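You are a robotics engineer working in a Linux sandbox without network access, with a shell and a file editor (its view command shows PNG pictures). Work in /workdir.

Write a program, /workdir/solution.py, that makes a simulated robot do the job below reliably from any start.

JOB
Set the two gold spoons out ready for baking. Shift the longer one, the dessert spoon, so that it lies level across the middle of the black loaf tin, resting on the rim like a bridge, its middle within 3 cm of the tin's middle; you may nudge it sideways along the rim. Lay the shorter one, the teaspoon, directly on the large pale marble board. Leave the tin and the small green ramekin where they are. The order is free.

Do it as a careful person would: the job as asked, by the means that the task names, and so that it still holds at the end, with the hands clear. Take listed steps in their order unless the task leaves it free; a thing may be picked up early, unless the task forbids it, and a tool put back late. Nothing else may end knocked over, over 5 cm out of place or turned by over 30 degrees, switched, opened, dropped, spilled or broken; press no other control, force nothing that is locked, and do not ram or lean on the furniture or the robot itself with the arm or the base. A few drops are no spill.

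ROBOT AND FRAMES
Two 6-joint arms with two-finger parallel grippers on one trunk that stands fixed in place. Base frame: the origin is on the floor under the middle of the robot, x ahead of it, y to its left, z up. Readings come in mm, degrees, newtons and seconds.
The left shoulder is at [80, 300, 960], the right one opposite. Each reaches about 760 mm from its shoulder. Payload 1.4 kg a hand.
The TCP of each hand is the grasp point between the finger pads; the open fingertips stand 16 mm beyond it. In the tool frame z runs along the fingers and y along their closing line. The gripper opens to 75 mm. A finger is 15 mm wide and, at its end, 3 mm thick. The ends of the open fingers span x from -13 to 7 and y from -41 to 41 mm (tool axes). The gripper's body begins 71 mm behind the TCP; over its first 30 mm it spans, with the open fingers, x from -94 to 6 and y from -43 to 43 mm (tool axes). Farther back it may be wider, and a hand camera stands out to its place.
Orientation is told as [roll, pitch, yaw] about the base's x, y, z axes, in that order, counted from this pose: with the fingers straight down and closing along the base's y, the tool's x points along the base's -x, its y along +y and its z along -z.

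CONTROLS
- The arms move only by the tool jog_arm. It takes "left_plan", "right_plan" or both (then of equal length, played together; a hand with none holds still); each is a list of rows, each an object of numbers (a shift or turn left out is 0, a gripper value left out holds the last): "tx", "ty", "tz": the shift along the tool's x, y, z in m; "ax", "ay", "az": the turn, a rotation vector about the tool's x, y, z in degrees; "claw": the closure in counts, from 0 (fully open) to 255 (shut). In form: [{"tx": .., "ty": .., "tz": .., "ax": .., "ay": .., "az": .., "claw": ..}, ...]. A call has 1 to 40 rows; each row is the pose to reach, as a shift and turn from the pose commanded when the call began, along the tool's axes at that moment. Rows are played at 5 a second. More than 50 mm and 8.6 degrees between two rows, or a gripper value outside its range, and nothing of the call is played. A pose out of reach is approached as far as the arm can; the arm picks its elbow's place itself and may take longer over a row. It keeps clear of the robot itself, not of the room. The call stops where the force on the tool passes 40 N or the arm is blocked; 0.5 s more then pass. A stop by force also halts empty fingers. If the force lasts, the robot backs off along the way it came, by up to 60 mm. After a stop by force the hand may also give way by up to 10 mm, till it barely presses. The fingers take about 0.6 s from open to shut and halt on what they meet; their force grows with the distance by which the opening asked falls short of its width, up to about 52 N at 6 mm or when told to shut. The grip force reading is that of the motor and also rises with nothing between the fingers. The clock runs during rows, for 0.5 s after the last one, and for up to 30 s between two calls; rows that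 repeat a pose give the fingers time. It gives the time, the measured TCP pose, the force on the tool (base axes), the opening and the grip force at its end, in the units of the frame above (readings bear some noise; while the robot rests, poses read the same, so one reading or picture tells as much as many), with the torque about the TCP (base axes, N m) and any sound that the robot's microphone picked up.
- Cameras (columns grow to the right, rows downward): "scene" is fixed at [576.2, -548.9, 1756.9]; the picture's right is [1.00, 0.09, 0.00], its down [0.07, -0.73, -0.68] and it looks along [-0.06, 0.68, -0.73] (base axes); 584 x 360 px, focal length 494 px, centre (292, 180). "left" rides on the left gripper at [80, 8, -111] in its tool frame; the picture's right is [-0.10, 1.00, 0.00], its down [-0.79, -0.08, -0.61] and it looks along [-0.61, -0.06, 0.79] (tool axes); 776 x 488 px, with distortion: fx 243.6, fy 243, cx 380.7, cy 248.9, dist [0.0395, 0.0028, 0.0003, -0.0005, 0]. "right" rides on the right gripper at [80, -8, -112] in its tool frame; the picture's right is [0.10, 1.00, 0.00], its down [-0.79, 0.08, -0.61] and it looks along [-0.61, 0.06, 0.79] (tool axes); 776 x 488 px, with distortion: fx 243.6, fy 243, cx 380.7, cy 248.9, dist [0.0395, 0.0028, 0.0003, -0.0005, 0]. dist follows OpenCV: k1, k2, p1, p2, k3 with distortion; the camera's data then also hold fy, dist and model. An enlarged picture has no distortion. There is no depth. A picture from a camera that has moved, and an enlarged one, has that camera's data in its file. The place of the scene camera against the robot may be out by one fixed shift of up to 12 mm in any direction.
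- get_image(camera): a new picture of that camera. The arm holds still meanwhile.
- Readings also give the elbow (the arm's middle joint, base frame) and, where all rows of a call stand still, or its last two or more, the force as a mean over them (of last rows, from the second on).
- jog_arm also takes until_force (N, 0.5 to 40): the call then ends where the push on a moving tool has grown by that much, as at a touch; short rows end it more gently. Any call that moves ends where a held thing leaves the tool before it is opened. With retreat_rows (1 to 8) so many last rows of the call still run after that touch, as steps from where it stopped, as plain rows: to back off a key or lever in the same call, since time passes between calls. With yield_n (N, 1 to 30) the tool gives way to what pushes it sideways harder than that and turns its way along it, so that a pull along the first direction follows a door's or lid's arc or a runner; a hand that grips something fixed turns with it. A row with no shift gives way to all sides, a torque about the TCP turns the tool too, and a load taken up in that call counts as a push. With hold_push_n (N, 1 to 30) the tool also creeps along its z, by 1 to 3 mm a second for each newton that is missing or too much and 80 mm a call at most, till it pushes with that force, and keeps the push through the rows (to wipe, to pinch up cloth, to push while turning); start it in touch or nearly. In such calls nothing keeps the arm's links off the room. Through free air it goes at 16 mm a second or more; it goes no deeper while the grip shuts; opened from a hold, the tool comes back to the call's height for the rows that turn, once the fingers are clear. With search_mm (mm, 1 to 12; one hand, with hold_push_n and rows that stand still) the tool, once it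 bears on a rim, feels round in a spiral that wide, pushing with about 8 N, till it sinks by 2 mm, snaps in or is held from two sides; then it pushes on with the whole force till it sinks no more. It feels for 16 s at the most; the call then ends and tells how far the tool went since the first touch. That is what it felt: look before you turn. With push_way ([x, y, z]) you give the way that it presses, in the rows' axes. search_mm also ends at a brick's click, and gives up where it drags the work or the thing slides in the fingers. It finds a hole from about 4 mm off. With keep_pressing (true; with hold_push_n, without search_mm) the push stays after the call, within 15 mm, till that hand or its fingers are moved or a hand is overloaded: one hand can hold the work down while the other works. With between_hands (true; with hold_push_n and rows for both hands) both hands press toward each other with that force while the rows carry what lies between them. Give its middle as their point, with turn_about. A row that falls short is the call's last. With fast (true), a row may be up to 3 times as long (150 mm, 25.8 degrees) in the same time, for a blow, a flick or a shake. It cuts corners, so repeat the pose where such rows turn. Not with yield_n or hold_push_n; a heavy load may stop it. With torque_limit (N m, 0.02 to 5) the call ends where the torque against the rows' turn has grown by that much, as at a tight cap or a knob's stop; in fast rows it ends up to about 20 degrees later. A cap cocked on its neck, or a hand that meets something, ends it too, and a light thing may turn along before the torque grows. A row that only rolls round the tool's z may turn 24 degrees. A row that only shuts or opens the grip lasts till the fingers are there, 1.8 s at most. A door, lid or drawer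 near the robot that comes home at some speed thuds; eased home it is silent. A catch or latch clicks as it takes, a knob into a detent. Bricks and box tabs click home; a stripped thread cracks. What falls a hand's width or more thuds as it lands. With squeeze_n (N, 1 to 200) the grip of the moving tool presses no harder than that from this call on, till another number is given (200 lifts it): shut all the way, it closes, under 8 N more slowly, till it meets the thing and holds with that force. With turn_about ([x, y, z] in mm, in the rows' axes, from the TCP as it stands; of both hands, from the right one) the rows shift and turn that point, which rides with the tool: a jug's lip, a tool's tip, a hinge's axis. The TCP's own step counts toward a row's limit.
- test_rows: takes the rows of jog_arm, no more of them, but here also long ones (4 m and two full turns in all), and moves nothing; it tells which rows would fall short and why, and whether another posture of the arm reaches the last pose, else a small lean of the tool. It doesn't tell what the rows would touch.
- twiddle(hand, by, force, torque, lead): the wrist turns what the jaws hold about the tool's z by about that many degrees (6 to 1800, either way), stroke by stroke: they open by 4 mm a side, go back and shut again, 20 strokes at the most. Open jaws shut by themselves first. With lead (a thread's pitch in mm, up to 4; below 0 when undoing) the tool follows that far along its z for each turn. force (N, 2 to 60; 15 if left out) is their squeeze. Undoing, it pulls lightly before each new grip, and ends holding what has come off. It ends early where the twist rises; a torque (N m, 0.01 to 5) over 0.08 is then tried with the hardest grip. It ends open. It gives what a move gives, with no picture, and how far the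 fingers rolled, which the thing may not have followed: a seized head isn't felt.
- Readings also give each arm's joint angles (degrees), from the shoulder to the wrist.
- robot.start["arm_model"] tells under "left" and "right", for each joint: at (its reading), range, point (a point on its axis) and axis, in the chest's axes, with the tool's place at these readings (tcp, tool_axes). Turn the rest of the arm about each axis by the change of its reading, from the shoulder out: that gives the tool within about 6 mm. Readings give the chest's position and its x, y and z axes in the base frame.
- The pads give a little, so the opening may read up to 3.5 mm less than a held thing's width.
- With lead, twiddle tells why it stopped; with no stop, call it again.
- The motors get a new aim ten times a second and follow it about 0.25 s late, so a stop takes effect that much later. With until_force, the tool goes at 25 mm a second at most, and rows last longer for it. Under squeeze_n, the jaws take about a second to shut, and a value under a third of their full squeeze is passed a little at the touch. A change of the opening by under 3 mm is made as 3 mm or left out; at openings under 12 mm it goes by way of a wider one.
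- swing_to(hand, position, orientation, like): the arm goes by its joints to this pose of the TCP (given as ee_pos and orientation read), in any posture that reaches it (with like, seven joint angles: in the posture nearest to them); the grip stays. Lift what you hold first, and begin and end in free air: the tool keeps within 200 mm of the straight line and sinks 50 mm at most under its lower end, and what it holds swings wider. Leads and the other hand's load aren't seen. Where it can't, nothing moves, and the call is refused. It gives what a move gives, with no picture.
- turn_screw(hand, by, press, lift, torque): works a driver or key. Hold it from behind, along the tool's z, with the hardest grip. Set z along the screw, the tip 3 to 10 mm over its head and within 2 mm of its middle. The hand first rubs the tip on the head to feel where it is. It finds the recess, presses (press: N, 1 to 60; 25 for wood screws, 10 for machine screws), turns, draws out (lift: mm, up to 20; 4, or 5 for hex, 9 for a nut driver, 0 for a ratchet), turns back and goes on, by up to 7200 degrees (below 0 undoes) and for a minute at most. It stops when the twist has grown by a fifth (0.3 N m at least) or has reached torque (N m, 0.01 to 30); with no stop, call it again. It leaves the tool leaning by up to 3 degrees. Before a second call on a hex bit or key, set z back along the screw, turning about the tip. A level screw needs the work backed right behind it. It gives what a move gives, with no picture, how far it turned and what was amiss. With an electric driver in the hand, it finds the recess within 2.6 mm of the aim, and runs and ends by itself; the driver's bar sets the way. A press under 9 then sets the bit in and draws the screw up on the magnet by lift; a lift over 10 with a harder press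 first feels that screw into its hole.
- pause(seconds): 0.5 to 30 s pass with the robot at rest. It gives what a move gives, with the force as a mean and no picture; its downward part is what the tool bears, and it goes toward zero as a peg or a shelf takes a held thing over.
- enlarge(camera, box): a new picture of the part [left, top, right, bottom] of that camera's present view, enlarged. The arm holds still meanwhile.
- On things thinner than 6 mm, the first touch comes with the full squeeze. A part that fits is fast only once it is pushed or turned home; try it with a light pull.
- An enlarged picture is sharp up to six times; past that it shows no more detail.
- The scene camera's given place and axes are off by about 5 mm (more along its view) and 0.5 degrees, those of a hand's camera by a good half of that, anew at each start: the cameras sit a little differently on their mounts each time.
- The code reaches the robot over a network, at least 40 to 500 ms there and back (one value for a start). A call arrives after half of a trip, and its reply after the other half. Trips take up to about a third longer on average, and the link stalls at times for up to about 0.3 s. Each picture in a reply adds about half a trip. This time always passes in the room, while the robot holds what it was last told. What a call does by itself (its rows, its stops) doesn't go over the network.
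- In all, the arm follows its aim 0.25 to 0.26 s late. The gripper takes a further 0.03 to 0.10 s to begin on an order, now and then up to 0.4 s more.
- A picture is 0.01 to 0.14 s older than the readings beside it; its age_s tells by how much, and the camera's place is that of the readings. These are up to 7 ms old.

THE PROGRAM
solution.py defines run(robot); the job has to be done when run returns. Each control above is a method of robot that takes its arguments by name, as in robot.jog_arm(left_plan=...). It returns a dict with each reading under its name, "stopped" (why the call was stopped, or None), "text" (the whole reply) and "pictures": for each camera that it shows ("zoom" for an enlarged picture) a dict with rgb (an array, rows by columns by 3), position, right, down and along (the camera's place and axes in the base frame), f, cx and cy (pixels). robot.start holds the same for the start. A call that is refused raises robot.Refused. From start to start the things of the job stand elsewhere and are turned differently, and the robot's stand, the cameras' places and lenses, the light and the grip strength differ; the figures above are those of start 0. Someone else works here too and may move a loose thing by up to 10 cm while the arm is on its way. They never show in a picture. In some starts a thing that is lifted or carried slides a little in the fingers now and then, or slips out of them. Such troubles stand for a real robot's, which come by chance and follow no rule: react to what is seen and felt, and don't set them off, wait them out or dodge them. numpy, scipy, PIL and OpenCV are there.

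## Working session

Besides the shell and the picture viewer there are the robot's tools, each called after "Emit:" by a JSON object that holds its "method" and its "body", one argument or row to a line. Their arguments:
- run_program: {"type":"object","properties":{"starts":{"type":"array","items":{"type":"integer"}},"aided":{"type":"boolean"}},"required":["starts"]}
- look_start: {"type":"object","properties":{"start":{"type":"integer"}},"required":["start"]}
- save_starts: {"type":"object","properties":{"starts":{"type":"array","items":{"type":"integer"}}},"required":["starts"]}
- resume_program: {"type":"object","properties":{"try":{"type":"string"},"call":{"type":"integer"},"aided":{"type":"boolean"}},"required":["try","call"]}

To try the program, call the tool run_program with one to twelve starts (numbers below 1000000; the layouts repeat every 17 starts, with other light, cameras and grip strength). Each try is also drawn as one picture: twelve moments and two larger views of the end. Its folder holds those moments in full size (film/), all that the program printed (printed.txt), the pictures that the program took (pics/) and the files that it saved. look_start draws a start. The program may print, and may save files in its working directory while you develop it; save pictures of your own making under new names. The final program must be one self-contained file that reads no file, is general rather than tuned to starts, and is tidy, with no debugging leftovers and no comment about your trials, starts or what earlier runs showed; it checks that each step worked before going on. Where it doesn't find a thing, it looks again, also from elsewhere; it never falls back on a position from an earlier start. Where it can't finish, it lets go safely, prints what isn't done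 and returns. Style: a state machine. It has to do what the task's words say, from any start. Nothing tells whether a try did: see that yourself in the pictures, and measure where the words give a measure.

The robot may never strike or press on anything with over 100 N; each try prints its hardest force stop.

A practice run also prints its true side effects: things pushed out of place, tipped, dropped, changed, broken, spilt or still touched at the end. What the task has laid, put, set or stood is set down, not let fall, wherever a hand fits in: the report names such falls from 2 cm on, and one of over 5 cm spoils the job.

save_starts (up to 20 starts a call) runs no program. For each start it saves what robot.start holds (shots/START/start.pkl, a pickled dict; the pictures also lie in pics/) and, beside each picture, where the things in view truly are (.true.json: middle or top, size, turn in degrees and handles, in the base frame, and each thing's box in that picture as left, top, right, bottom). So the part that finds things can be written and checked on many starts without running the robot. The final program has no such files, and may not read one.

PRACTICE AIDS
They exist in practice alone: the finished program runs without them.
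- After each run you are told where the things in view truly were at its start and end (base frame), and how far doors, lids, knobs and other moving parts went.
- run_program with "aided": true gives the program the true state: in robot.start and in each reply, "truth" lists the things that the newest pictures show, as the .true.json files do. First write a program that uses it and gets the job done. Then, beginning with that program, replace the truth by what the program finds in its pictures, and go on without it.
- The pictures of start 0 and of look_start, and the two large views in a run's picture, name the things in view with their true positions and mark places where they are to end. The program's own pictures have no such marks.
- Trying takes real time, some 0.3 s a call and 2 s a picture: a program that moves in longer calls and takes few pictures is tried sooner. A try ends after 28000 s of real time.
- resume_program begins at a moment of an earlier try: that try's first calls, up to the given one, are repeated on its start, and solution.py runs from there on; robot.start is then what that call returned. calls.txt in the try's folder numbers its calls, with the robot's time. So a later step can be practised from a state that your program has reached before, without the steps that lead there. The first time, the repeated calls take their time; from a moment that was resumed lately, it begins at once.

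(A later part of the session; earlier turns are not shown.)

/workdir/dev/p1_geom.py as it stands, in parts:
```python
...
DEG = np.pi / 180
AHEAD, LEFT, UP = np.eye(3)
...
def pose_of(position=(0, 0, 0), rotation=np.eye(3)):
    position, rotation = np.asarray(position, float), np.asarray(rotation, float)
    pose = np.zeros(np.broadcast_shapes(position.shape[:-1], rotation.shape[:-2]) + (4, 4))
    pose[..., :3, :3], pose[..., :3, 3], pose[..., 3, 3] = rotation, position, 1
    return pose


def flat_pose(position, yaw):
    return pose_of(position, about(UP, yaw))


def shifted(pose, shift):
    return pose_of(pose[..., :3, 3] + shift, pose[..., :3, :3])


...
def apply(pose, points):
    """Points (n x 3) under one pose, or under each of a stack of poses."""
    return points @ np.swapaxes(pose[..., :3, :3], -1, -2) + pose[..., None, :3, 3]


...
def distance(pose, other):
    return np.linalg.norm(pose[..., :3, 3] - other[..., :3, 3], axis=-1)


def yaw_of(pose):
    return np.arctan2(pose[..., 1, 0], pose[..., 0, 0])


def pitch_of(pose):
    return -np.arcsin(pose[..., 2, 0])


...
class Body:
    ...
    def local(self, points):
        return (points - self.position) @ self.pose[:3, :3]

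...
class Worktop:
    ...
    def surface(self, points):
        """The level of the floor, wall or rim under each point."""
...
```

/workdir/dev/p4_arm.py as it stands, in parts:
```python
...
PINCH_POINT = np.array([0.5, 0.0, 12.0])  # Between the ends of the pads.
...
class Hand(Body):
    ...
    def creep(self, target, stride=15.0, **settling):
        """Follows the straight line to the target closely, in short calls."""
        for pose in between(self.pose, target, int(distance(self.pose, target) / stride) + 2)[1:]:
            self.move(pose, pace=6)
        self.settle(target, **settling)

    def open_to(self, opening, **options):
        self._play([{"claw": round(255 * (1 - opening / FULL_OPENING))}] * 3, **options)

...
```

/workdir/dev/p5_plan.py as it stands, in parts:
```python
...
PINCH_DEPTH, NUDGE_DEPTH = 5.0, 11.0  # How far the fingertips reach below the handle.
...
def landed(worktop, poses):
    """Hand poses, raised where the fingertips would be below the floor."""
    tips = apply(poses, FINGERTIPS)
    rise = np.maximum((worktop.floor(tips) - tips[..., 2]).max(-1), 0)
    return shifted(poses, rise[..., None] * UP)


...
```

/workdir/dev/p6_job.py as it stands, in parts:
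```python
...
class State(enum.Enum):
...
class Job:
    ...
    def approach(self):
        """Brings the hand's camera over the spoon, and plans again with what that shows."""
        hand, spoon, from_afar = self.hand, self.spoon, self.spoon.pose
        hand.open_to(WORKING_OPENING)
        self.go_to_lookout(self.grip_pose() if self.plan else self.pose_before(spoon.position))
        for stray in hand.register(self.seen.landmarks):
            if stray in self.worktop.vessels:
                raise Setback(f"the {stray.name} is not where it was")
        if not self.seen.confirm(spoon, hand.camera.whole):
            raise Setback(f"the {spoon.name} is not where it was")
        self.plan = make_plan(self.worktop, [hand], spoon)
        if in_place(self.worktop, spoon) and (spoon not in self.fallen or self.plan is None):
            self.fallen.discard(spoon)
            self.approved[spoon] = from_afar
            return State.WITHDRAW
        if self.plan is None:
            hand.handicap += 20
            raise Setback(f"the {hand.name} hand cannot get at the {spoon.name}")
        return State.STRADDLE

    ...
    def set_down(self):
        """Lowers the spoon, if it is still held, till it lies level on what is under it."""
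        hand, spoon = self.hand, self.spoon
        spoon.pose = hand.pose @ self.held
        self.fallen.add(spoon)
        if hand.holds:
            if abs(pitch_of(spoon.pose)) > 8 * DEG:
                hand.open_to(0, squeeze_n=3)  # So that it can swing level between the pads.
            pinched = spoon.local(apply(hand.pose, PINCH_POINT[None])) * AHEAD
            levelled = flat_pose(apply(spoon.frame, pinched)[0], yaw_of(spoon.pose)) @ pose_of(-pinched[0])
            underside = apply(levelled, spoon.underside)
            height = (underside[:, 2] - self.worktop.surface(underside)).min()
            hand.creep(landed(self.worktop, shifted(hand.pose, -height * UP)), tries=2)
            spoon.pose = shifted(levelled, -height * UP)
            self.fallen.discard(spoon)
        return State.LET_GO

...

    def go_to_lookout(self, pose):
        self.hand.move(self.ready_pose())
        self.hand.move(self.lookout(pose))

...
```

```bash
cd /workdir/dev; cat p5_plan.py; cat p4_arm.py
```

```text
# --------------------------------------------------------------------------- planning

HOVER = 22.0  # Height over the grip from which the fingers come straight in.
PINCH_DEPTH, NUDGE_DEPTH = 5.0, 11.0  # How far the fingertips reach below the handle.


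@dataclass
class Plan:
    hand: Hand
    spoon: Spoon
    grip: np.ndarray  # The hand's pose in the spoon's frame.
    goal: np.ndarray  # The spoon's pose at the end.
    cost: float
    sliding: bool = False


def shortfall(value, least, ample):
    """A cost that is 0 from `ample` on, 4 at `least` and infinite below that."""
    return np.where(value < least, np.inf, 4 * np.maximum((ample - value) / (ample - least), 0) ** 2)


def lowest(costs, count):
    """Indices of the lowest finite costs."""
    return np.argsort(costs)[:min(np.isfinite(costs).sum(), count)]


def cheapest(costs, least, surcharge):
    """Index and total of the smallest costs + surcharge(indices) under `least`, asking for few surcharges."""
    order = np.argsort(costs)
    best = None
    for first in range(0, len(order), 500):
        batch = order[first:first + 500]
        if costs[batch[0]] >= least:
            break
        totals = costs[batch] + surcharge(batch)
        if totals.min() < least:
            best, least = batch[totals.argmin()], totals.min()
    return best, least


def landed(worktop, poses):
    """Hand poses, raised where the fingertips would be below the floor."""
    tips = apply(poses, FINGERTIPS)
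    rise = np.maximum((worktop.floor(tips) - tips[..., 2]).max(-1), 0)
    return shifted(poses, rise[..., None] * UP)


def way_out(spoon, pose):
    """The upward direction in which fingers at this pose come off the handle without touching it."""
    direction = unit(np.cross(spoon.pose[:3, 0], pose[:3, 1]))
    return direction * np.sign(direction[2])


def clearance(worktop, hand, poses, spoon=None):
    """The hand's distance from everything but `spoon`. The fingertips may touch the floor."""
    points = apply(poses, hand.skin)
    over_floor = (points[..., 2] - worktop.floor(points))[..., hand.skin[:, 2] < -10]
    return np.minimum(worktop.gap(points, spoon).min(-1), over_floor.min(-1))


def reach_cost(hand, poses):
    """For having the hand at these poses, just over them, and as high as it carries a spoon."""
    at, over, high = (hand.slack(shifted(poses, height * UP)) / DEG for height in (0, HOVER, 2.3 * HOVER))
    return shortfall(np.minimum(at, over), 2.5, 10) + 2 * (high < 0)


def skewed(grips, angle):
    """The grips, turned about the upright through the pinch."""
    pinch = apply(grips, PINCH_POINT[None])[..., 0, :]
    return pose_of(pinch, about(UP, angle)) @ pose_of(-pinch) @ grips


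def squared(grips):
    """What becomes of the grips when the shutting pads turn the handle square to them."""
    return skewed(grips, np.arctan(grips[..., 0, 1] / grips[..., 1, 1]))


def grips_on(spoon, depth, rolls, skews):
    """Hand poses in the spoon's frame with the fingers astride the handle, and their costs."""
    balance = -0.05 * spoon.length
    facing, tilt, roll, along = combinations(
        (0, np.pi), np.arange(2, 85, 3) * DEG, np.multiply(rolls, DEG),
        np.arange(spoon.neck + 12, spoon.length / 2 - 15, 6)).T
    upright = tool_rotation(facing, tilt)
    position = -upright @ PINCH_POINT
    position[:, 2] = -depth - (upright @ FINGER_CORNER)[:, 2]
    unrolled = pose_of(position + np.outer(along, AHEAD), upright)
    costs = ((tilt / DEG - 30) / 18) ** 2 + (roll / DEG / 12) ** 2 + ((along - balance) / 15) ** 2
    costs += shortfall(spoon.bowl_gap(apply(spoon.frame @ unrolled, HAND_SKIN[HAND_SKIN[:, 2] > -60])).min(-1), 3, 7)
    end = apply(inverse(unrolled), spoon.underside[-1:])[:, 0]
    costs[(end[:, 2] < -45) & (end[:, 0] < 14)] = np.inf  # The handle would meet the palm.
    grips, costs = (pose_of(rotation=about(AHEAD, roll)) @ unrolled)[np.isfinite(costs)], costs[np.isfinite(costs)]
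    return (np.concatenate([skewed(grips, skew * DEG) for skew in skews]),
            np.concatenate([costs + abs(skew) / 2 for skew in skews]))


def choose(worktop, hands, spoon, grips, grip_costs, goals, goal_costs):
    """The cheapest hand, grip and goal that are within reach and clear at both ends."""
    best = None
    starts = landed(worktop, spoon.frame @ grips)
    grip_costs = np.where(distance(starts, spoon.frame @ grips) > PINCH_DEPTH + 1, np.inf, grip_costs)
    for hand in hands:
        def cost_at(poses):
            poses = landed(worktop, poses)
            costs = reach_cost(hand, poses)
            within = np.isfinite(costs)
            costs[within] += shortfall(clearance(worktop, hand, poses[within], spoon), 4, 13)
            return costs

        costs = grip_costs + reach_cost(hand, starts)
        usable = lowest(costs, 2500)
        costs[usable] = grip_costs[usable] + hand.handicap + cost_at(starts[usable])
        usable = usable[lowest(costs[usable], 200)]
        holds = squared(grips[usable])
        pair, cost = cheapest(np.add.outer(costs[usable], goal_costs).ravel(), best.cost if best else np.inf,
                              lambda pairs: cost_at(goals[pairs % len(goals)] @ holds[pairs // len(goals)]))
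        if pair is not None:
            best = Plan(hand, spoon, grips[usable[pair // len(goals)]], goals[pair % len(goals)], cost)
    return best


def bridge_pose(tin, spoon, side, offset=0.0):
    """The spoon square across the tin, its bowl on the rim and its handle toward the tin's side * y."""
    across = -(tin.width - tin.rim) / 2 - spoon.bowl_middle
    return tin.pose @ flat_pose([offset, side * across, tin.height], side * np.pi / 2)


def bridges(tin, spoon):
    """Whether the spoon lies level across the tin, anywhere along it."""
    placed = inverse(tin.pose) @ spoon.frame
    return (abs(placed[2, 3] - tin.height) < 4 and abs(placed[2, 0]) < 4 * DEG and abs(placed[0, 0]) < np.sin(32 * DEG)
            and abs(placed[1, 3]) < 16 and abs(placed[0, 3]) < tin.length / 2 - 15)


def in_place(worktop, spoon):
    if spoon is worktop.dessert_spoon:
        placed = inverse(worktop.tin.pose) @ spoon.pose
        return bridges(worktop.tin, spoon) and np.hypot(*placed[:2, 3]) < 20 and abs(placed[0, 0]) < np.sin(10 * DEG)
    skin = apply(spoon.pose, spoon.skin)
    heights = worktop.board.local(skin)[:, 2]
    return -5 < heights.min() and heights.max() < spoon.height + 6 and worktop.board.inset(skin).min() > 0


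def make_plan(worktop, hands, spoon):
    if spoon is worktop.dessert_spoon and bridges(worktop.tin, spoon):
        return plan_nudge(worktop, hands)
    return plan_carry(worktop, hands, spoon, *grips_on(spoon, PINCH_DEPTH, range(-42, 43, 7), range(-24, 25, 12)))


def plan_nudge(worktop, hands):
    """Sliding the dessert spoon along the rim, as near to the tin's middle as a hand can follow."""
    tin, spoon = worktop.tin, worktop.dessert_spoon
    side = np.sign(spoon.pose[:3, 0] @ tin.pose[:3, 1])
    start = tin.local(spoon.position)[0]
    offsets = np.arange(0, max(abs(start) - 10, 1), 5)
    goals = np.array([bridge_pose(tin, spoon, side, np.sign(start) * offset) for offset in offsets])
    costs = (np.minimum(offsets, 20) / 7) ** 2 + np.maximum(offsets - 15, 0)
    plan = choose(worktop, hands, spoon, *grips_on(spoon, NUDGE_DEPTH, range(-54, 55, 6), [0]), goals, costs)
    return plan and replace(plan, sliding=True)


def plan_carry(worktop, hands, spoon, grips, grip_costs):
    if spoon is worktop.teaspoon:
        goals, costs = board_places(worktop, spoon)
    else:
        goals, costs = np.array([bridge_pose(worktop.tin, spoon, side) for side in (-1, 1)]), 0
    costs = costs + (wrapped(yaw_of(goals) - yaw_of(spoon.pose)) / (35 * DEG)) ** 2 + distance(goals, spoon.pose) / 100
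    goals, costs = goals[np.isfinite(costs)], costs[np.isfinite(costs)]
    if abs(pitch_of(spoon.pose)) > 5 * DEG:  # It may stay aslant, and level out in the fingers as it is set down.
        goals = np.concatenate([goals, goals @ pose_of(rotation=about(LEFT, pitch_of(spoon.pose)))])
        costs = np.r_[costs, costs + 2]
    return choose(worktop, hands, spoon, grips, grip_costs, goals, costs)


def board_places(worktop, spoon):
    """Poses of the spoon flat on the board, and costs that grow near an edge or another thing."""
    board = worktop.board
    x, y, yaw = combinations(np.arange(-188, 189, 8), np.arange(-132, 133, 12),
                             yaw_of(spoon.pose) - yaw_of(board.pose) + np.arange(-60, 61, 12) * DEG).T
    places = board.pose @ flat_pose(np.c_[x, y, 0 * x], yaw)
    points = apply(places, spoon.skin[::4])
    free = np.min([-vessel.inset(points) for vessel in worktop.vessels] + [worktop.gap(points, spoon)], axis=0)
    return places, 2 * shortfall(board.inset(points).min(-1), 14, 50) + shortfall(free.min(-1), 7, 28)


def route(worktop, hand, target, margin, held=None):
    """Two poses, over the hand and over the target and as low as can be, with a clear way between them."""
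    def heights(lifts):
        return max(hand.position[2] + lifts[0], target[2, 3] + lifts[1]), sum(lifts)

    def is_clear(path):
        """The margin is built up on the way where the path begins, or a spoon ends, in a tight place."""
        room, ramp = clearance(worktop, hand, path, held), distance(path, path[0]) / 4
        needed = margin
        if held is not None:
            load = apply(path @ inverse(hand.pose) @ held.pose, held.skin)
            if (load[..., 2] - worktop.floor(load)).min() < margin:
                return False
            room = np.minimum(room, worktop.gap(load, held).min(-1))
            needed = np.minimum(margin, max(room[-1], 4) + ramp[::-1])
        return (room >= np.minimum(needed, max(room[0], 0) + ramp)).all()

    for rise, drop in sorted(itertools.product(range(0 if held is None else 10, 130, 5), repeat=2), key=heights):
        path = between(shifted(hand.pose, rise * UP), shifted(target, drop * UP), 16)
        if hand.slack(path[1:]).min() >= 0 and is_clear(path):
            return path[0], path[-1]
    raise Setback("there is no clear way")

# ------------------------------------------------------------------------------- arms

FULL_OPENING, WORKING_OPENING = 75.0, 20.0
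PINCH_POINT = np.array([0.5, 0.0, 12.0])  # Between the ends of the pads.
FINGER_CORNER = np.array([6.5, 0.0, 16.0])  # The lowest point of a finger that leans forward.


def finger_parts(opening):
    """Both fingertips, then both finger roots, in the tool frame."""
    def section(sign, z, x_from, x_to, thickness, relief):
        return combinations([x_from, x_to], sign * (opening / 2 + np.array([relief, thickness])), [z])

    tip, waist, root = (16, -5, 6.5, 2.6, 0), (-12, -27, 6.9, 7.9, 0.4), (-54, -60, 6.1, 26, 1.2)
    return [Convex(section(sign, *a), section(sign, *b))
            for a, b in ((tip, waist), (waist, root)) for sign in (-1, 1)]


def palm_parts(opening):
    """The fingers' carriers, the gripper's body and its motor."""
    half = opening / 2 + 27
    return [Convex(combinations([-88, 6.5], [-half, half], [-71, -53])),
            Convex(combinations([-94, 6.5], [-45, 45], [-101, -69])),
            Convex(ellipse(30, 30, -101, -44, 8), ellipse(30, 30, -195, -44, 8))]


def camera_parts(mount):
    """The camera's housing and its stalk."""
    square = combinations([0], [-5, 5], [-5, 5])
    return [Convex(apply(mount, combinations([-11, 11], [-11, 11], [-22, 0]))),
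            Convex(square + [-15, 0, -112], square + apply(mount, -11 * UP[None]))]


HAND_SKIN = wireframe(finger_parts(WORKING_OPENING) + palm_parts(WORKING_OPENING), 8)
FINGERTIPS = combinations([-5, 6.5], [-WORKING_OPENING / 2 - 2, WORKING_OPENING / 2 + 2], [16])


def tool_rotation(heading, tilt):
    """Fingers that lean from straight down toward `heading` by `tilt`, closing level."""
    return about(UP, heading) @ about(LEFT, -tilt) @ FINGERS_DOWN


class Arm:
    """What an arm can reach: a pivot, three joints in one upright plane, and a swing and a roll."""
    SHOULDER_OFFSET, UPPER_ARM, FOREARM, WRIST_LINK = 20.0, 264.0, 252.3, 74.0
    ELBOW_STRAIGHT = 13.8 * DEG
    WRIST = np.array([-44.0, 0.0, -166.5])

    def __init__(self, start, side):
        model = start["arm_model"][side]
        chest = pose_of(start["chest position"], np.transpose(start["chest axes"]))
        pivot, shoulder = apply(chest, np.array(model["point"][:2], float))
        self.pivot = np.r_[pivot[:2], shoulder[2]]
        self.ranges = np.radians(model["range"])[[1, 3, 4, 5, 6]]
        self.ranges[1, 0] = self.ELBOW_STRAIGHT + 20 * DEG

    def solve(self, poses):
        """The joint angles from the shoulder out, and the places of shoulder, elbow and wrist joints."""
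        wrist = poses[..., :3, :3] @ self.WRIST + poses[..., :3, 3]
        outward = unit((wrist - self.pivot) * (AHEAD + LEFT))
        sideways = np.cross(UP, outward)
        x, fingers = poses[..., :3, 0], poses[..., :3, 2]

        def dot(a, b):
            return (a * b).sum(-1)

        def direction(pitch):
            return np.sin(pitch)[..., None] * outward + np.cos(pitch)[..., None] * UP

        link_pitch = np.arctan2(dot(fingers, outward), fingers[..., 2]) % (2 * np.pi)
        shoulder = self.pivot + self.SHOULDER_OFFSET * outward
        forearm_end = wrist - self.WRIST_LINK * direction(link_pitch)
        span = forearm_end - shoulder
        bend = np.arccos(np.clip((dot(span, span) - self.UPPER_ARM ** 2 - self.FOREARM ** 2)
                                 / (2 * self.UPPER_ARM * self.FOREARM), -1, 1))
        lift = np.arctan2(dot(span, outward), span[..., 2]) \
            - np.arctan2(self.FOREARM * np.sin(bend), self.UPPER_ARM + self.FOREARM * np.cos(bend))
        elbow = bend + self.ELBOW_STRAIGHT
        swing_axis = direction(link_pitch + np.pi / 2)
        roll = np.arctan2(dot(np.cross(swing_axis, x), fingers), dot(swing_axis, x))
        angles = np.stack([lift, elbow, link_pitch - lift - elbow, np.arccos(dot(fingers, sideways)), roll], -1)
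        return angles, [shoulder, shoulder + self.UPPER_ARM * direction(lift), forearm_end, wrist]

    def slack(self, poses):
        """How far the tightest joint stays from its limit; negative where a pose is out of reach."""
        angles = self.solve(poses)[0]
        return np.minimum(angles - self.ranges[:, 0], self.ranges[:, 1] - angles).min(-1)


class Setback(Exception):
    """A step did not go as planned."""


class Hand(Body):
    """A gripper. Its pose is the arm's reading, corrected by what its camera last saw."""
    PLAY = np.array([0.62, 0.35, 0.3]) * DEG  # How far friction lets shoulder, elbow and wrist trail their command.

    def __init__(self, robot, side):
        super().__init__(side)
        self.robot, self.arm = robot, Arm(robot.start, side)
        self.reading = self.pose
        self._take(robot.start)
        self.home = self.reading
        self.stated_mount = inverse(self.reading) @ camera_pose(robot.start["pictures"][side])
        self.camera = Camera(robot, side, self, self._find_mount(robot.start["pictures"][side]))
        self.skin = np.vstack([HAND_SKIN, wireframe(camera_parts(self.camera.mount), 8)])
        self.trail = np.zeros(3)
        self.handicap = 0.0  # Grows with each setback, so that the other hand gets a turn.

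    def _take(self, reply):
        rotation = Rotation.from_euler("xyz", reply[f"{self.name}_orientation"], degrees=True)
        self._read(pose_of(reply[f"{self.name}_ee_pos"], rotation.as_matrix() @ FINGERS_DOWN))
        self.opening = reply[f"{self.name}_grip_width"]
        self.parts = finger_parts(self.opening) + palm_parts(self.opening)

    def _read(self, reading):
        self.reading, self.pose = reading, stepped(reading, self.error)

    def _find_mount(self, picture):
        """The camera's pose in the tool frame, refined by where the fingers show in its picture."""
        camera = Body("camera", pose=self.stated_mount)
        fingers, palm = Body("fingers", parts=self.parts[:4]), Body("palm", parts=self.parts[4:])
        fit([(View(picture, camera, pose_of()), fingers, [palm])],
            {camera: freedom_of(3, 3, 0.3, 0.3)}, (12, 8, 5, 3, 3))
        return camera.pose

    def likeness(self):
        """The hand as it stands now, for pictures that are used after it has moved on."""
        return Body(self.name, parts=self.parts, pose=self.pose)

    def shadow(self):
        """The hand and its arm, drawn generously, as what they may hide from the scene camera."""
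        joints = [*self.arm.solve(self.reading)[1], apply(self.reading, np.array([[-44.0, 0, -60]]))[0]]
        ball = 58 * unit(combinations(*[(-1, 0, 1)] * 3))
        links = [Convex(self.local(a + ball), self.local(b + ball)) for a, b in itertools.pairwise(joints)]
        return Body(self.name, parts=self.parts + links, pose=self.pose)

    @property
    def error(self):
        return difference(self.pose, self.reading)

    @property
    def holds(self):
        """Whether the shut fingers have something like a handle between them."""
        return 0.8 < self.opening < 14

    def as_read(self, poses):
        """What the arm would read with the hand at these poses."""
        return pose_of(poses[..., :3, 3] - self.error[:3], turn(-self.error[3:]) @ poses[..., :3, :3])

    def slack(self, poses):
        return self.arm.slack(self.as_read(poses))

    def _play(self, rows, **options):
        reply = self.robot.jog_arm(**{f"{self.name}_plan": rows}, **options)
        self._take(reply)
        if reply["stopped"]:
            self.trail = np.zeros(3)
            raise Setback(f"the {self.name} arm {reply['stopped']}")

    def move(self, target, pace=30.0):
        """Goes straight to the target by about `pace` mm a row, leading each joint that reverses by its play."""
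        shift, angle = np.linalg.norm(difference(target, self.pose).reshape(2, 3), axis=1)
        path = self.as_read(between(self.pose, target, min(int(max(shift, 300 * angle) / pace), 39) + 2))
        angles, joints = self.arm.solve(path)
        rows, trail = [], self.trail
        for row in range(1, len(path)):
            trail = np.clip(trail + 7 * (angles[row] - angles[row - 1])[:3], -self.PLAY, self.PLAY)
            axis = unit(np.cross(UP, joints[0][row] - self.arm.pivot))
            lead = sum(extra * np.r_[np.cross(axis, path[row, :3, 3] - joint[row]), axis]
                       for extra, joint in zip(trail - self.trail, joints))
            shift, angle = difference(stepped(path[row], lead), self.reading).reshape(2, 3) @ self.reading[:3, :3]
            rows.append(dict(zip(("tx", "ty", "tz", "ax", "ay", "az"), np.r_[shift / 1000, angle / DEG].tolist())))
        self._play(rows)
        self.trail = trail
        if distance(self.pose, target) > 35:
            raise Setback(f"the {self.name} arm fell short")

    def settle(self, target, tolerance=1.2, tries=4):
        """Takes up what the soft joints leave of the way to the target."""
        for _ in range(tries):
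            if np.abs(difference(target, self.pose) * [1, 1, 0.5, 50, 50, 50]).max() < tolerance:
                break
            self.move(target, pace=8)

    def creep(self, target, stride=15.0, **settling):
        """Follows the straight line to the target closely, in short calls."""
        for pose in between(self.pose, target, int(distance(self.pose, target) / stride) + 2)[1:]:
            self.move(pose, pace=6)
        self.settle(target, **settling)

    def open_to(self, opening, **options):
        self._play([{"claw": round(255 * (1 - opening / FULL_OPENING))}] * 3, **options)

    def look(self):
        """A new picture. Its data also tell where the arm has come to rest."""
        view = self.camera.view()
        self._read(view.stated_pose @ inverse(self.stated_mount))
        return view

    def register(self, things):
        """Finds the hand's pose among the things from a new picture; returns the things that are out of place."""
        view, start = self.look(), self.pose
        sightings = [(view, thing, things + [self]) for thing in things]
        best, best_pose = 0.4, None
        for offset in sorted(combinations(*[(-30, 0, 30)] * 2, [0]), key=np.linalg.norm):
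            self.pose = shifted(start, view.camera[:3, :3] @ offset)
            fit(sightings, {self: freedom_of(15, 15, 4, 4)}, (40, 30, 22, 16, 10, 6))
            shares, counts = fit(sightings, {self: freedom_of(3, 3, 1, 1)}, (6, 4, 3))
            overall = shares @ np.sqrt(counts) / (np.sqrt(counts).sum() + 1)
            if overall > best:
                best, best_pose = overall, self.pose
            if best >= SURE:
                break
        self.pose = start if best_pose is None else best_pose
        if best_pose is None:
            raise Setback(f"the {self.name} camera does not show the things as expected")
        return list(itertools.compress(things, absent(*agreement(sightings), 0.4)))
```

```bash
cd /workdir/dev; cp -r /workdir/dev /workdir/dev_bak_021; python3 - <<'E'
import re
s=open('p6_job.py').read()
old=s[s.index("        if hand.holds:\n            if abs(pitch_of(spoon.pose)) > 8"):s.index("            self.fallen.discard(spoon)\n        return State.LET_GO")]
new='''        if hand.holds:
            if abs(pitch_of(spoon.pose)) > 8 * DEG:
                self.lower(spoon.pose)
                hand.open_to(0, squeeze_n=3)  # So that it can swing level between the pads.
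            pinched = spoon.local(apply(hand.pose, PINCH_POINT[None])) * AHEAD
            self.lower(flat_pose(apply(spoon.frame, pinched)[0], yaw_of(spoon.pose)) @ pose_of(-pinched[0]))
'''
s=s.replace(old,new)
s=s.replace('''    def go_to_lookout(self, pose):''','''    def lower(self, pose):
        """Lowers the hand by as much as takes the spoon from this pose down onto what is under it."""
        underside = apply(pose, self.spoon.underside)
        descent = (self.worktop.surface(underside) - underside[:, 2]).max() * UP
        self.hand.creep(landed(self.worktop, shifted(self.hand.pose, descent)), tries=2)
        self.spoon.pose = shifted(pose, descent)

    def go_to_lookout(self, pose):''')
open('p6_job.py','w').write(s)
s=open('p5_plan.py').read()
s=s.replace('''    grip_costs = np.where(distance(starts, spoon.frame @ grips) > PINCH_DEPTH + 1, np.inf, grip_costs)
''','''    rise = distance(starts, spoon.frame @ grips)
    grip_costs = np.where(rise > max(rise.min(initial=10), PINCH_DEPTH) + 1, np.inf, grip_costs)
''')
open('p5_plan.py','w').write(s)
E
sed -n 1,300p p1_geom.py; cat drop.py hook.py plantest.py tv.sh
```

```text
"""Set two spoons out for baking: the dessert spoon across the middle of the loaf
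tin, the teaspoon on the marble board.

The scene camera finds the things by fitting their outlines. Each hand then locates
itself against those things with its own camera, since the arm's readings are too
coarse for a 3 mm handle. Lengths are in mm, angles in radians, poses are 4 x 4.
"""
import enum
import itertools
from dataclasses import dataclass, field, replace

import cv2
import numpy as np
from scipy.ndimage import gaussian_filter1d, map_coordinates, maximum_filter
from scipy.spatial import ConvexHull
from scipy.spatial.transform import Rotation

DEG = np.pi / 180
AHEAD, LEFT, UP = np.eye(3)
FINGERS_DOWN = np.diag([-1.0, 1.0, -1.0])


# --------------------------------------------------------------------------- geometry

def turn(vectors):
    """Rotation matrices from rotation vectors."""
    flat = Rotation.from_rotvec(np.reshape(vectors, (-1, 3))).as_matrix()
    return flat.reshape(np.shape(vectors) + (3,))


def about(axis, angles):
    return turn(np.multiply.outer(angles, axis))


def pose_of(position=(0, 0, 0), rotation=np.eye(3)):
    position, rotation = np.asarray(position, float), np.asarray(rotation, float)
    pose = np.zeros(np.broadcast_shapes(position.shape[:-1], rotation.shape[:-2]) + (4, 4))
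    pose[..., :3, :3], pose[..., :3, 3], pose[..., 3, 3] = rotation, position, 1
    return pose


def flat_pose(position, yaw):
    return pose_of(position, about(UP, yaw))


def shifted(pose, shift):
    return pose_of(pose[..., :3, 3] + shift, pose[..., :3, :3])


def inverse(pose):
    return np.linalg.inv(pose)


def apply(pose, points):
    """Points (n x 3) under one pose, or under each of a stack of poses."""
    return points @ np.swapaxes(pose[..., :3, :3], -1, -2) + pose[..., None, :3, 3]


def difference(pose, origin):
    """Shift and rotation vector, in base axes, that lead from origin to pose."""
    rotation = Rotation.from_matrix(pose[:3, :3] @ origin[:3, :3].T)
    return np.r_[pose[:3, 3] - origin[:3, 3], rotation.as_rotvec()]


def stepped(pose, step):
    """The pose after a shift and a turn about its own origin, both in base axes."""
    return pose_of(pose[:3, 3] + step[..., :3], turn(step[..., 3:]) @ pose[:3, :3])


def between(start, end, count):
    return stepped(start, np.outer(np.linspace(0, 1, count), difference(end, start)))


def distance(pose, other):
    return np.linalg.norm(pose[..., :3, 3] - other[..., :3, 3], axis=-1)


def yaw_of(pose):
    return np.arctan2(pose[..., 1, 0], pose[..., 0, 0])


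def pitch_of(pose):
    return -np.arcsin(pose[..., 2, 0])


def wrapped(angle, period=2 * np.pi):
    return (angle + period / 2) % period - period / 2


def unit(vectors):
    return vectors / np.maximum(np.linalg.norm(vectors, axis=-1, keepdims=True), 1e-9)


def combinations(*axes):
    return np.array(list(itertools.product(*axes)), float)


def ellipse(half_x, half_y, z, centre_x=0.0, count=20):
    angle = (np.arange(count) + 0.5) * 2 * np.pi / count
    return np.c_[centre_x + half_x * np.cos(angle), half_y * np.sin(angle), np.full(count, z)]


def outside(*overshoots):
    """Signed distance from a block, given how far a point lies beyond it in each direction."""
    overshoots = np.array(overshoots)
    return np.linalg.norm(np.maximum(overshoots, 0), axis=0) + np.minimum(overshoots.max(0), 0)


class Convex:
    """A convex part. A hollow one is open at its top face."""

    def __init__(self, *clouds, hollow=False):
        points = np.vstack(clouds)
        hull = ConvexHull(points)
        self.hollow = hollow
        self.points = points[hull.vertices]
        self.facets = hull.equations
        self.planes = np.unique(hull.equations.round(5), axis=0)
        pairs = [(i, j) for i, row in enumerate(hull.neighbors) for j in row
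                 if i < j and self.facets[i, :3] @ self.facets[j, :3] < 1 - 1e-9]
        self.edge_facets = np.array(pairs)
        self.edges = np.array([points[np.intersect1d(hull.simplices[i], hull.simplices[j])]
                               for i, j in pairs])

    def wireframe(self, spacing):
        return np.vstack([np.linspace(a, b, int(np.linalg.norm(b - a) / spacing) + 2) for a, b in self.edges])

    def outline(self, eye):
        """The edges that bound the part as seen from eye."""
        facing = (self.facets[:, :3] @ eye + self.facets[:, 3] > 0)[self.edge_facets]
        return self.edges[facing[:, 0] != facing[:, 1]]

    def blocks(self, eye, targets, reach):
        """Which lines of sight meet the part within reach times the way to their target."""
        rate = (targets - eye) @ self.planes[:, :3].T
        rate[np.abs(rate) < 1e-9] = 1e-9
        time = -(self.planes[:, :3] @ eye + self.planes[:, 3]) / rate
        entries = np.where(rate < 0, time, -np.inf)
        enter, leave = entries.max(1), np.where(rate > 0, time, np.inf).min(1)
        met = (enter < leave) & (enter < reach) & (leave > 0)
        if self.hollow:
            met &= ~((self.planes[entries.argmax(1), 2] > 0.99) & (leave > reach))
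        return met


def wireframe(parts, spacing):
    points = np.vstack([part.wireframe(spacing) for part in parts])
    return points[np.unique((points / spacing * 2).round(), axis=0, return_index=True)[1]]


# ----------------------------------------------------------------------------- things

@dataclass(eq=False)
class Body:
    """Something with a pose: a thing, a hand, or the stand of a camera."""
    name: str
    colour: str = "dark"
    parts: list = field(default_factory=list)
    mouth: Convex = None
    pose: np.ndarray = field(default_factory=pose_of)

    @property
    def position(self):
        return self.pose[:3, 3]

    def local(self, points):
        return (points - self.position) @ self.pose[:3, :3]

    def hides(self, eye, targets, reach=0.999):
        eye, targets = self.local(eye), self.local(targets)
        return np.any([part.blocks(eye, targets, reach) for part in self.parts], axis=0)


class Vessel(Body):
    """A round or oblong dish. The origin lies under its middle; x runs along it."""
    FLOOR = 4.0

    def __init__(self, name, colour, size, corner, rim, flange, taper):
        self.length, self.width, self.height = size
        self.corner, self.rim, self.taper = corner, rim, taper
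        top = self.height
        lip = Convex(self.ring(0.6, top), self.ring(0, top - 1.2), self.ring(0, top - 3.3), hollow=True)
        wall = Convex(self.ring(flange + 0.6, top), self.ring(flange + taper, 3), hollow=True)
        super().__init__(name, colour, [lip, wall], Convex(self.ring(rim, top + 0.1), self.ring(rim, top + 0.2)))

    def ring(self, inset, z):
        radius = max(self.corner - inset, 9)
        circle = ellipse(radius, radius, 0, count=16 if radius < 20 else 32)
        straight = np.array([self.length / 2, self.width / 2, 0]) - (inset + radius) * (AHEAD + LEFT)
        return circle + np.sign(circle) * straight + z * UP

    def inset(self, points):
        """How far points lie within the outer edge, seen from above."""
        x, y, _ = np.moveaxis(np.abs(self.local(points)), -1, 0)
        return self.corner - outside(x - self.length / 2 + self.corner, y - self.width / 2 + self.corner)

    def gap(self, points):
        """Distance from the wall."""
        inset, z = self.inset(points), points[..., 2] - self.position[2]
        wall = self.rim + self.taper * np.clip(1 - z / self.height, 0, 1)
        return outside(np.maximum(-inset, inset - wall), z - self.height)

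    @property
    def top(self):
        return self.position[2] + self.height


class Spoon(Body):
    """The origin lies under the spoon's middle; x runs from the bowl to the handle's end."""
    THICKNESS, NECK_WIDTH, END_WIDTH, height = 3.3, 6.8, 10.8, 7.0

    def __init__(self, name, length, bowl_length, bowl_width):
        self.length, self.bowl_length, self.bowl_width = length, bowl_length, bowl_width
        self.neck, self.bowl_middle = bowl_length - length / 2, (bowl_length - length) / 2
        bowl = [ellipse(bowl_length / 2 * size, bowl_width / 2 * size, z, self.bowl_middle, 24)
                for size, z in ((1, self.height), (1, 5.2), (0.78, 2.2), (0.3, 0))]
        handle = [combinations([x], [-self.width_at(x) / 2, self.width_at(x) / 2], [0, self.THICKNESS])
                  for x in (self.neck, length / 2)]
        super().__init__(name, "gold", [Convex(*bowl), Convex(*handle)])
        self.skin = wireframe(self.parts, 8)
        self.underside = np.outer(np.arange(4 - length / 2, length / 2, 2), AHEAD)
        self.within = np.vstack([ellipse(bowl_length / 3, bowl_width / 3, 5, self.bowl_middle, 8),
                                 np.linspace([self.neck, 0, 2], [length / 2 - 3, 0, 2], 14)])
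        self.around = np.vstack([ellipse(bowl_length / 2 + 7, bowl_width / 2 + 7, 5, self.bowl_middle, 8),
                                 combinations(length / 2 + np.array([4, 8, 12]), [0], [2])])

    @property
    def frame(self):
        """The pose, rolled right side up about the handle."""
        return self.rolled(self.pose, -np.arctan2(*self.pose[2, 1:3]))

    def rolled(self, poses, angle):
        axis = self.THICKNESS / 2 * UP
        return poses @ pose_of(axis, about(AHEAD, angle)) @ pose_of(-axis)

    def overturned(self, poses):
        """Level poses turned upside down, to rest on the bowl's tip and the handle's end."""
        step = self.height - self.THICKNESS
        return self.rolled(poses @ pose_of(step / 2 * UP, about(LEFT, step / self.length)), np.pi)

    def width_at(self, x):
        return np.interp(x, [self.neck, self.length / 2], [self.NECK_WIDTH, self.END_WIDTH])

    def bowl_gap(self, points):
        x, y, z = np.moveaxis(self.local(points), -1, 0)
        across = np.hypot((x - self.bowl_middle) * self.bowl_width / self.bowl_length, y) - self.bowl_width / 2
        return outside(across, np.maximum(-z, z - self.height))

    def gap(self, points):
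        x, y, z = np.moveaxis(np.abs(self.local(points)), -1, 0)
        handle = outside(x - self.length / 2, y - self.END_WIDTH / 2, z - self.THICKNESS)
        return np.minimum(handle, self.bowl_gap(points))


class Board(Body):
    """The origin lies in the middle of the top face; x runs along it."""
    length, width, THICKNESS = 440.0, 330.0, 16.0

    def inset(self, points):
        x, y, _ = np.moveaxis(np.abs(self.local(points)), -1, 0)
        return np.minimum(self.length / 2 - x, self.width / 2 - y)


class Worktop:
    """The things of the job, where they were last seen."""

    def __init__(self):
        self.board = Board("marble board")
        self.tin = Vessel("loaf tin", "dark", (249.5, 130, 70), corner=17, rim=8, flange=4, taper=12.5)
        self.ramekin = Vessel("ramekin", "green", (88, 88, 42), corner=44, rim=3.2, flange=0, taper=4.3)
        self.dessert_spoon = Spoon("dessert spoon", 184, 57.5, 38)
        self.teaspoon = Spoon("teaspoon", 134, 41.5, 28)
        self.vessels, self.spoons = [self.tin, self.ramekin], [self.dessert_spoon, self.teaspoon]
        self.things = self.vessels + self.spoons

    def floor(self, points):
        """The level of the flat surface under each point."""
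        level = self.board.position[2] - Board.THICKNESS * (self.board.inset(points) < 0)
        for vessel in self.vessels:
            level = np.where(vessel.inset(points) > vessel.rim, vessel.position[2] + vessel.FLOOR, level)
        return level

    def surface(self, points):
        """The level of the floor, wall or rim under each point."""
        level = self.floor(points)
        for vessel in self.vessels:
            inset = vessel.inset(points)
            wall = vessel.top - vessel.height * np.maximum(inset - vessel.rim, 0) / vessel.taper
            level = np.where(inset > 0, np.maximum(level, wall), level)
        return level

    def bears(self, spoon, poses, tolerance):
        """Whether the spoon would rest in these poses: touching on both sides of its middle, sunk in nowhere."""
        points = apply(poses, spoon.underside)
        heights = np.array_split(points[..., 2] - self.surface(points), 2, axis=-1)
        return np.all([np.abs(half.min(-1)) < tolerance for half in heights], axis=0)

    def gap(self, points, held=None):
        """Distance from the nearest thing that stands above the floor."""
        return np.min([thing.gap(points) for thing in self.things if thing is not held], axis=0)

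# practice only: let the teaspoon go once on its way, to exercise the recovery
_init=Job.__init__
def __init__(self,robot):
    _init(self,robot); self.attempts[self.worktop.dessert_spoon]=99; self.dropped=False
Job.__init__=__init__
_carry=Job.carry
def carry(self):
    if self.dropped: return _carry(self)
    self.dropped=True; plan,hand=self.plan,self.hand
    rng=np.random.default_rng(int(abs(sum(self.robot.start['pictures']['scene']['position']))*10))
    up,over=route(self.worktop,hand,landed(self.worktop,plan.goal@plan.grip),9,plan.spoon)
    hand.creep(up,tolerance=2); d=rng.uniform(DMIN,DMAX); f=min(d/distance(up,over),1); tr('DROP at',d)
    hand.creep(stepped(up,difference(over,up)*f),stride=30,tolerance=3)
    hand.open_to(25); hand.open_to(0); raise Setback('test drop')
Job.carry=carry
DMIN,DMAX=25,110

# DEV HOOKS
import pickle,time
np.set_printoptions(precision=1,suppress=True,linewidth=200)
LOG=[]; TR=open('trace.txt','w')
def tr(*a): print(*a,file=TR,flush=True)
def desc(b): return f'{b.name} {b.position.round(1)} yaw {yaw_of(b.pose)/DEG:.1f} pitch {pitch_of(b.pose)/DEG:.1f} roll {np.arctan2(b.pose[2,1],b.pose[2,2])/DEG:.0f}'
def _wrap():
    global fit
    play=Hand._play
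    def _play(self,rows,**o):
        try: return play(self,rows,**o)
        finally:
            r=self.last
            tr('   jog',r['t'],self.name[0],len(rows),'pos',self.position,'w',self.opening,'F',np.array(r[self.name+'_force']),r['stopped'] or '', 'SHORT' if 'out of reach' in r['text'] else '', [l for l in r['text'].splitlines() if 'sound' in l.lower() or 'hear' in l.lower()] or '')
    Hand._play=_play
    take=Hand._take
    def _take(self,r): self.last=r; take(self,r)
    Hand._take=_take
    mv=Hand.move
    def move(self,t,**k):
        d=distance(t,self.pose); mv(self,t,**k); e=difference(self.pose,t); tr('        miss',e[:3],e[3:]/DEG,'of',round(d))
    Hand.move=move
    def snap(tag,view,T,h,scale=1.5):
        cv2.imwrite(f'look{len(LOG):02}_{tag}.jpg',overlay(view,T,T+h,scale)); LOG.append(0)
    def ag(h,T): return [f'{x:.2f}/{n}' for x,n in zip(*agreement([(h.camera.whole,t,T+[h]) for t in T]))]
    loc=Job.locate
    def locate(self,*a,**k):
        try: return loc(self,*a,**k)
        finally:
            h=self.hand; e=h.error; sp=self.spoon; g=inverse(sp.frame)@h.pose; d=difference(g,self.plan.grip)
            tr(' LOOK',len(LOG),'err',e[:3],e[3:]/DEG,'grip off',d[:3],d[3:]/DEG,*ag(h,self.seen.landmarks),desc(sp))
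            snap('loc',h.camera.whole,self.seen.landmarks,[h])
    Job.locate=locate
    reg=Hand.register
    def register(self,things):
        try: return reg(self,things)
        finally:
            e=self.error
            tr(' REG',len(LOG),'err',e[:3],e[3:]/DEG,*ag(self,things)); snap('reg',self.camera.whole,things,[self])
    Hand.register=register
    notes={}; fit0=fit; sf=Survey._fit
    def _fit(self,thing,trials):
        global fit
        def f(*a):
            r=fit0(*a); notes.setdefault(thing.name[:3],[]).append('+'.join(f'{x:.2f}' for x in r[0]*r[1]/(r[1]+10))); return r
        fit=f
        try: return sf(self,thing,trials)
        finally: fit=fit0
    Survey._fit=_fit
    def flush():
        s=' | '.join(k+' '+' '.join(v) for k,v in notes.items()); notes.clear(); return s
    cf=Survey.confirm
    def confirm(self,sp,view):
        r=cf(self,sp,view); tr(' CONFIRM',len(LOG),r,flush(),desc(sp))
        ims=[overlay(v,[sp],o+[sp],1.5*488/v.rgb.shape[0]) for v,_,o in (self.evidence[sp][0],self._sighting(view,sp))]
        cv2.imwrite(f'look{len(LOG):02}_confirm.jpg',np.hstack([i[:730] for i in ims])); LOG.append(0); return r
    Survey.confirm=confirm
    se=Survey.search
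    def search(self,cam):
        se(self,cam); w=self.worktop
        tr(' SEARCH',len(LOG),cam.name,flush())
        for b in self.found: tr('  FOUND',desc(b))
        v=cam.whole; im=overlay(v,self.landmarks,self.landmarks+self.hands,2)
        if w.board in self.found: cv2.polylines(im,[(v.project(apply(w.board.pose,np.array([[220,165,0],[220,-165,0],[-220,-165,0],[-220,165,0.]])))*2).astype(np.int32)],True,(0,255,0),1)
        cv2.imwrite(f'look{len(LOG):02}_search.jpg',im); LOG.append(0)
    Survey.search=search
    for st in State:
        n=st.name.lower()
        if hasattr(Job,n):
            def mk(f,n):
                def g(self):
                    tr('STATE',n,'call',len(self.robot.calls)-1); t=time.process_time()
                    try: r=f(self)
                    except Setback as e: tr('  SETBACK',e); raise
                    p=self.plan
                    if n in('choose','approach') and p and r is not State.FINISHED:
                        z=p.grip[:3,2]; tr(f"  plan {p.spoon.name} {p.hand.name} cost {p.cost:.1f} tilt {np.degrees(np.arcsin(z[0])):.0f} roll {np.degrees(np.arctan2(z[1],-z[2])):.0f} along {(p.grip@[.5,0,12,1])[0]:.0f} goal",p.goal[:3,3],round(yaw_of(p.goal)/DEG),round(pitch_of(p.goal)/DEG),'margin',round(self.worktop.board.inset(apply(p.goal,p.spoon.skin)).min()))
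                    if time.process_time()-t>2: tr(f'  cpu {time.process_time()-t:.1f}')
                    return r
                return g
            setattr(Job,n,mk(getattr(Job,n),n))
_wrap()
_run=run
class Spy:
    def __init__(s,r): s.r=r; s.start=r.start; s.Refused=r.Refused; s.calls=[('start',{},r.start)]
    def __getattr__(s,n):
        def f(**k):
            r=getattr(s.r,n)(**k); s.calls.append((n,k,r)); return r
        return f
def run(robot):
    s=Spy(robot)
    try: _run(s)
    finally: pickle.dump(s.calls,open('log.pkl','wb'))
from common import *
class H:
    def __init__(s,st,side): s.name=side; s.arm=Arm(st,side); s.handicap=0; s.slack=s.arm.slack; s.skin=np.vstack([HAND_SKIN,wireframe(camera_parts(inverse(read_pose(st,side))@camera_pose(st['pictures'][side])),8)])
def desc(p,top):
    if p is None: return 'NONE'
    g=squared(p.grip); z=g[:3,2]; a=landed(top,p.spoon.pose@p.grip); b=landed(top,p.goal@g)
    return f"{p.hand.name[0]} cost {p.cost:.1f} tilt {np.degrees(np.arcsin(z[0])):.0f} roll {np.degrees(np.arctan2(z[1],-z[2])):.0f} skew {-np.degrees(np.arctan(p.grip[0,1]/p.grip[1,1])):.0f} along {(g@[.5,0,12,1])[0]:.0f} slack {p.hand.arm.slack(a)/DEG:.0f}/{p.hand.arm.slack(b)/DEG:.0f} clear {clearance(top,p.hand,a,p.spoon):.0f}/{clearance(top,p.hand,b,p.spoon):.0f}"
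if __name__=='__main__':
  for s in range(17):
    st,tr=shot(s); top=true_top(tr); hands=[H(st,k) for k in('left','right')]
    t=time.time(); p=plan_nudge(top,hands); t1=time.time()
    q=plan_carry(top,hands,top.teaspoon,*board_places(top,top.teaspoon)); t2=time.time()
    print(s,desc(p,top),p and top.tin.local(p.goal[:3,3])[0].round(),f'{t1-t:.1f}s')
    print('      ',desc(q,top),q and (top.teaspoon.local(q.goal[:3,3])[:2],round(wrapped(yaw_of(q.goal)-yaw_of(top.teaspoon.pose))/DEG),int(top.board.inset(apply(q.goal,top.teaspoon.skin)).min())),f'{t2-t1:.1f}s')
#!/bin/bash
# tv.sh run [from-pattern] [lines]
grep -v -e "^   jog" -e miss -e "FOUND loaf" -e "FOUND mar" -e "FOUND ram" -e cpu /workdir/runs/$1/trace.txt | sed -n "/${2:-STATE}/,\$p" | grep -v "STATE \(let_go\|withdraw\|set_down\|choose\|survey\|straddle\|pick_up\|carry\|nudge\)" | python3 -c "
import sys,re
for l in sys.stdin:
    l=l.rstrip()
    l=re.sub(r'((?: \d\.\d\d(?:\+\d\.\d\d)?){4,})',lambda m:' n%d best %s'%(len(m[1].split()),max(m[1].split(),key=lambda s:sum(map(float,s.split('+'))))),l)
    print(re.sub(r' +',' ',l)[:230])" | head -${3:-40}
```

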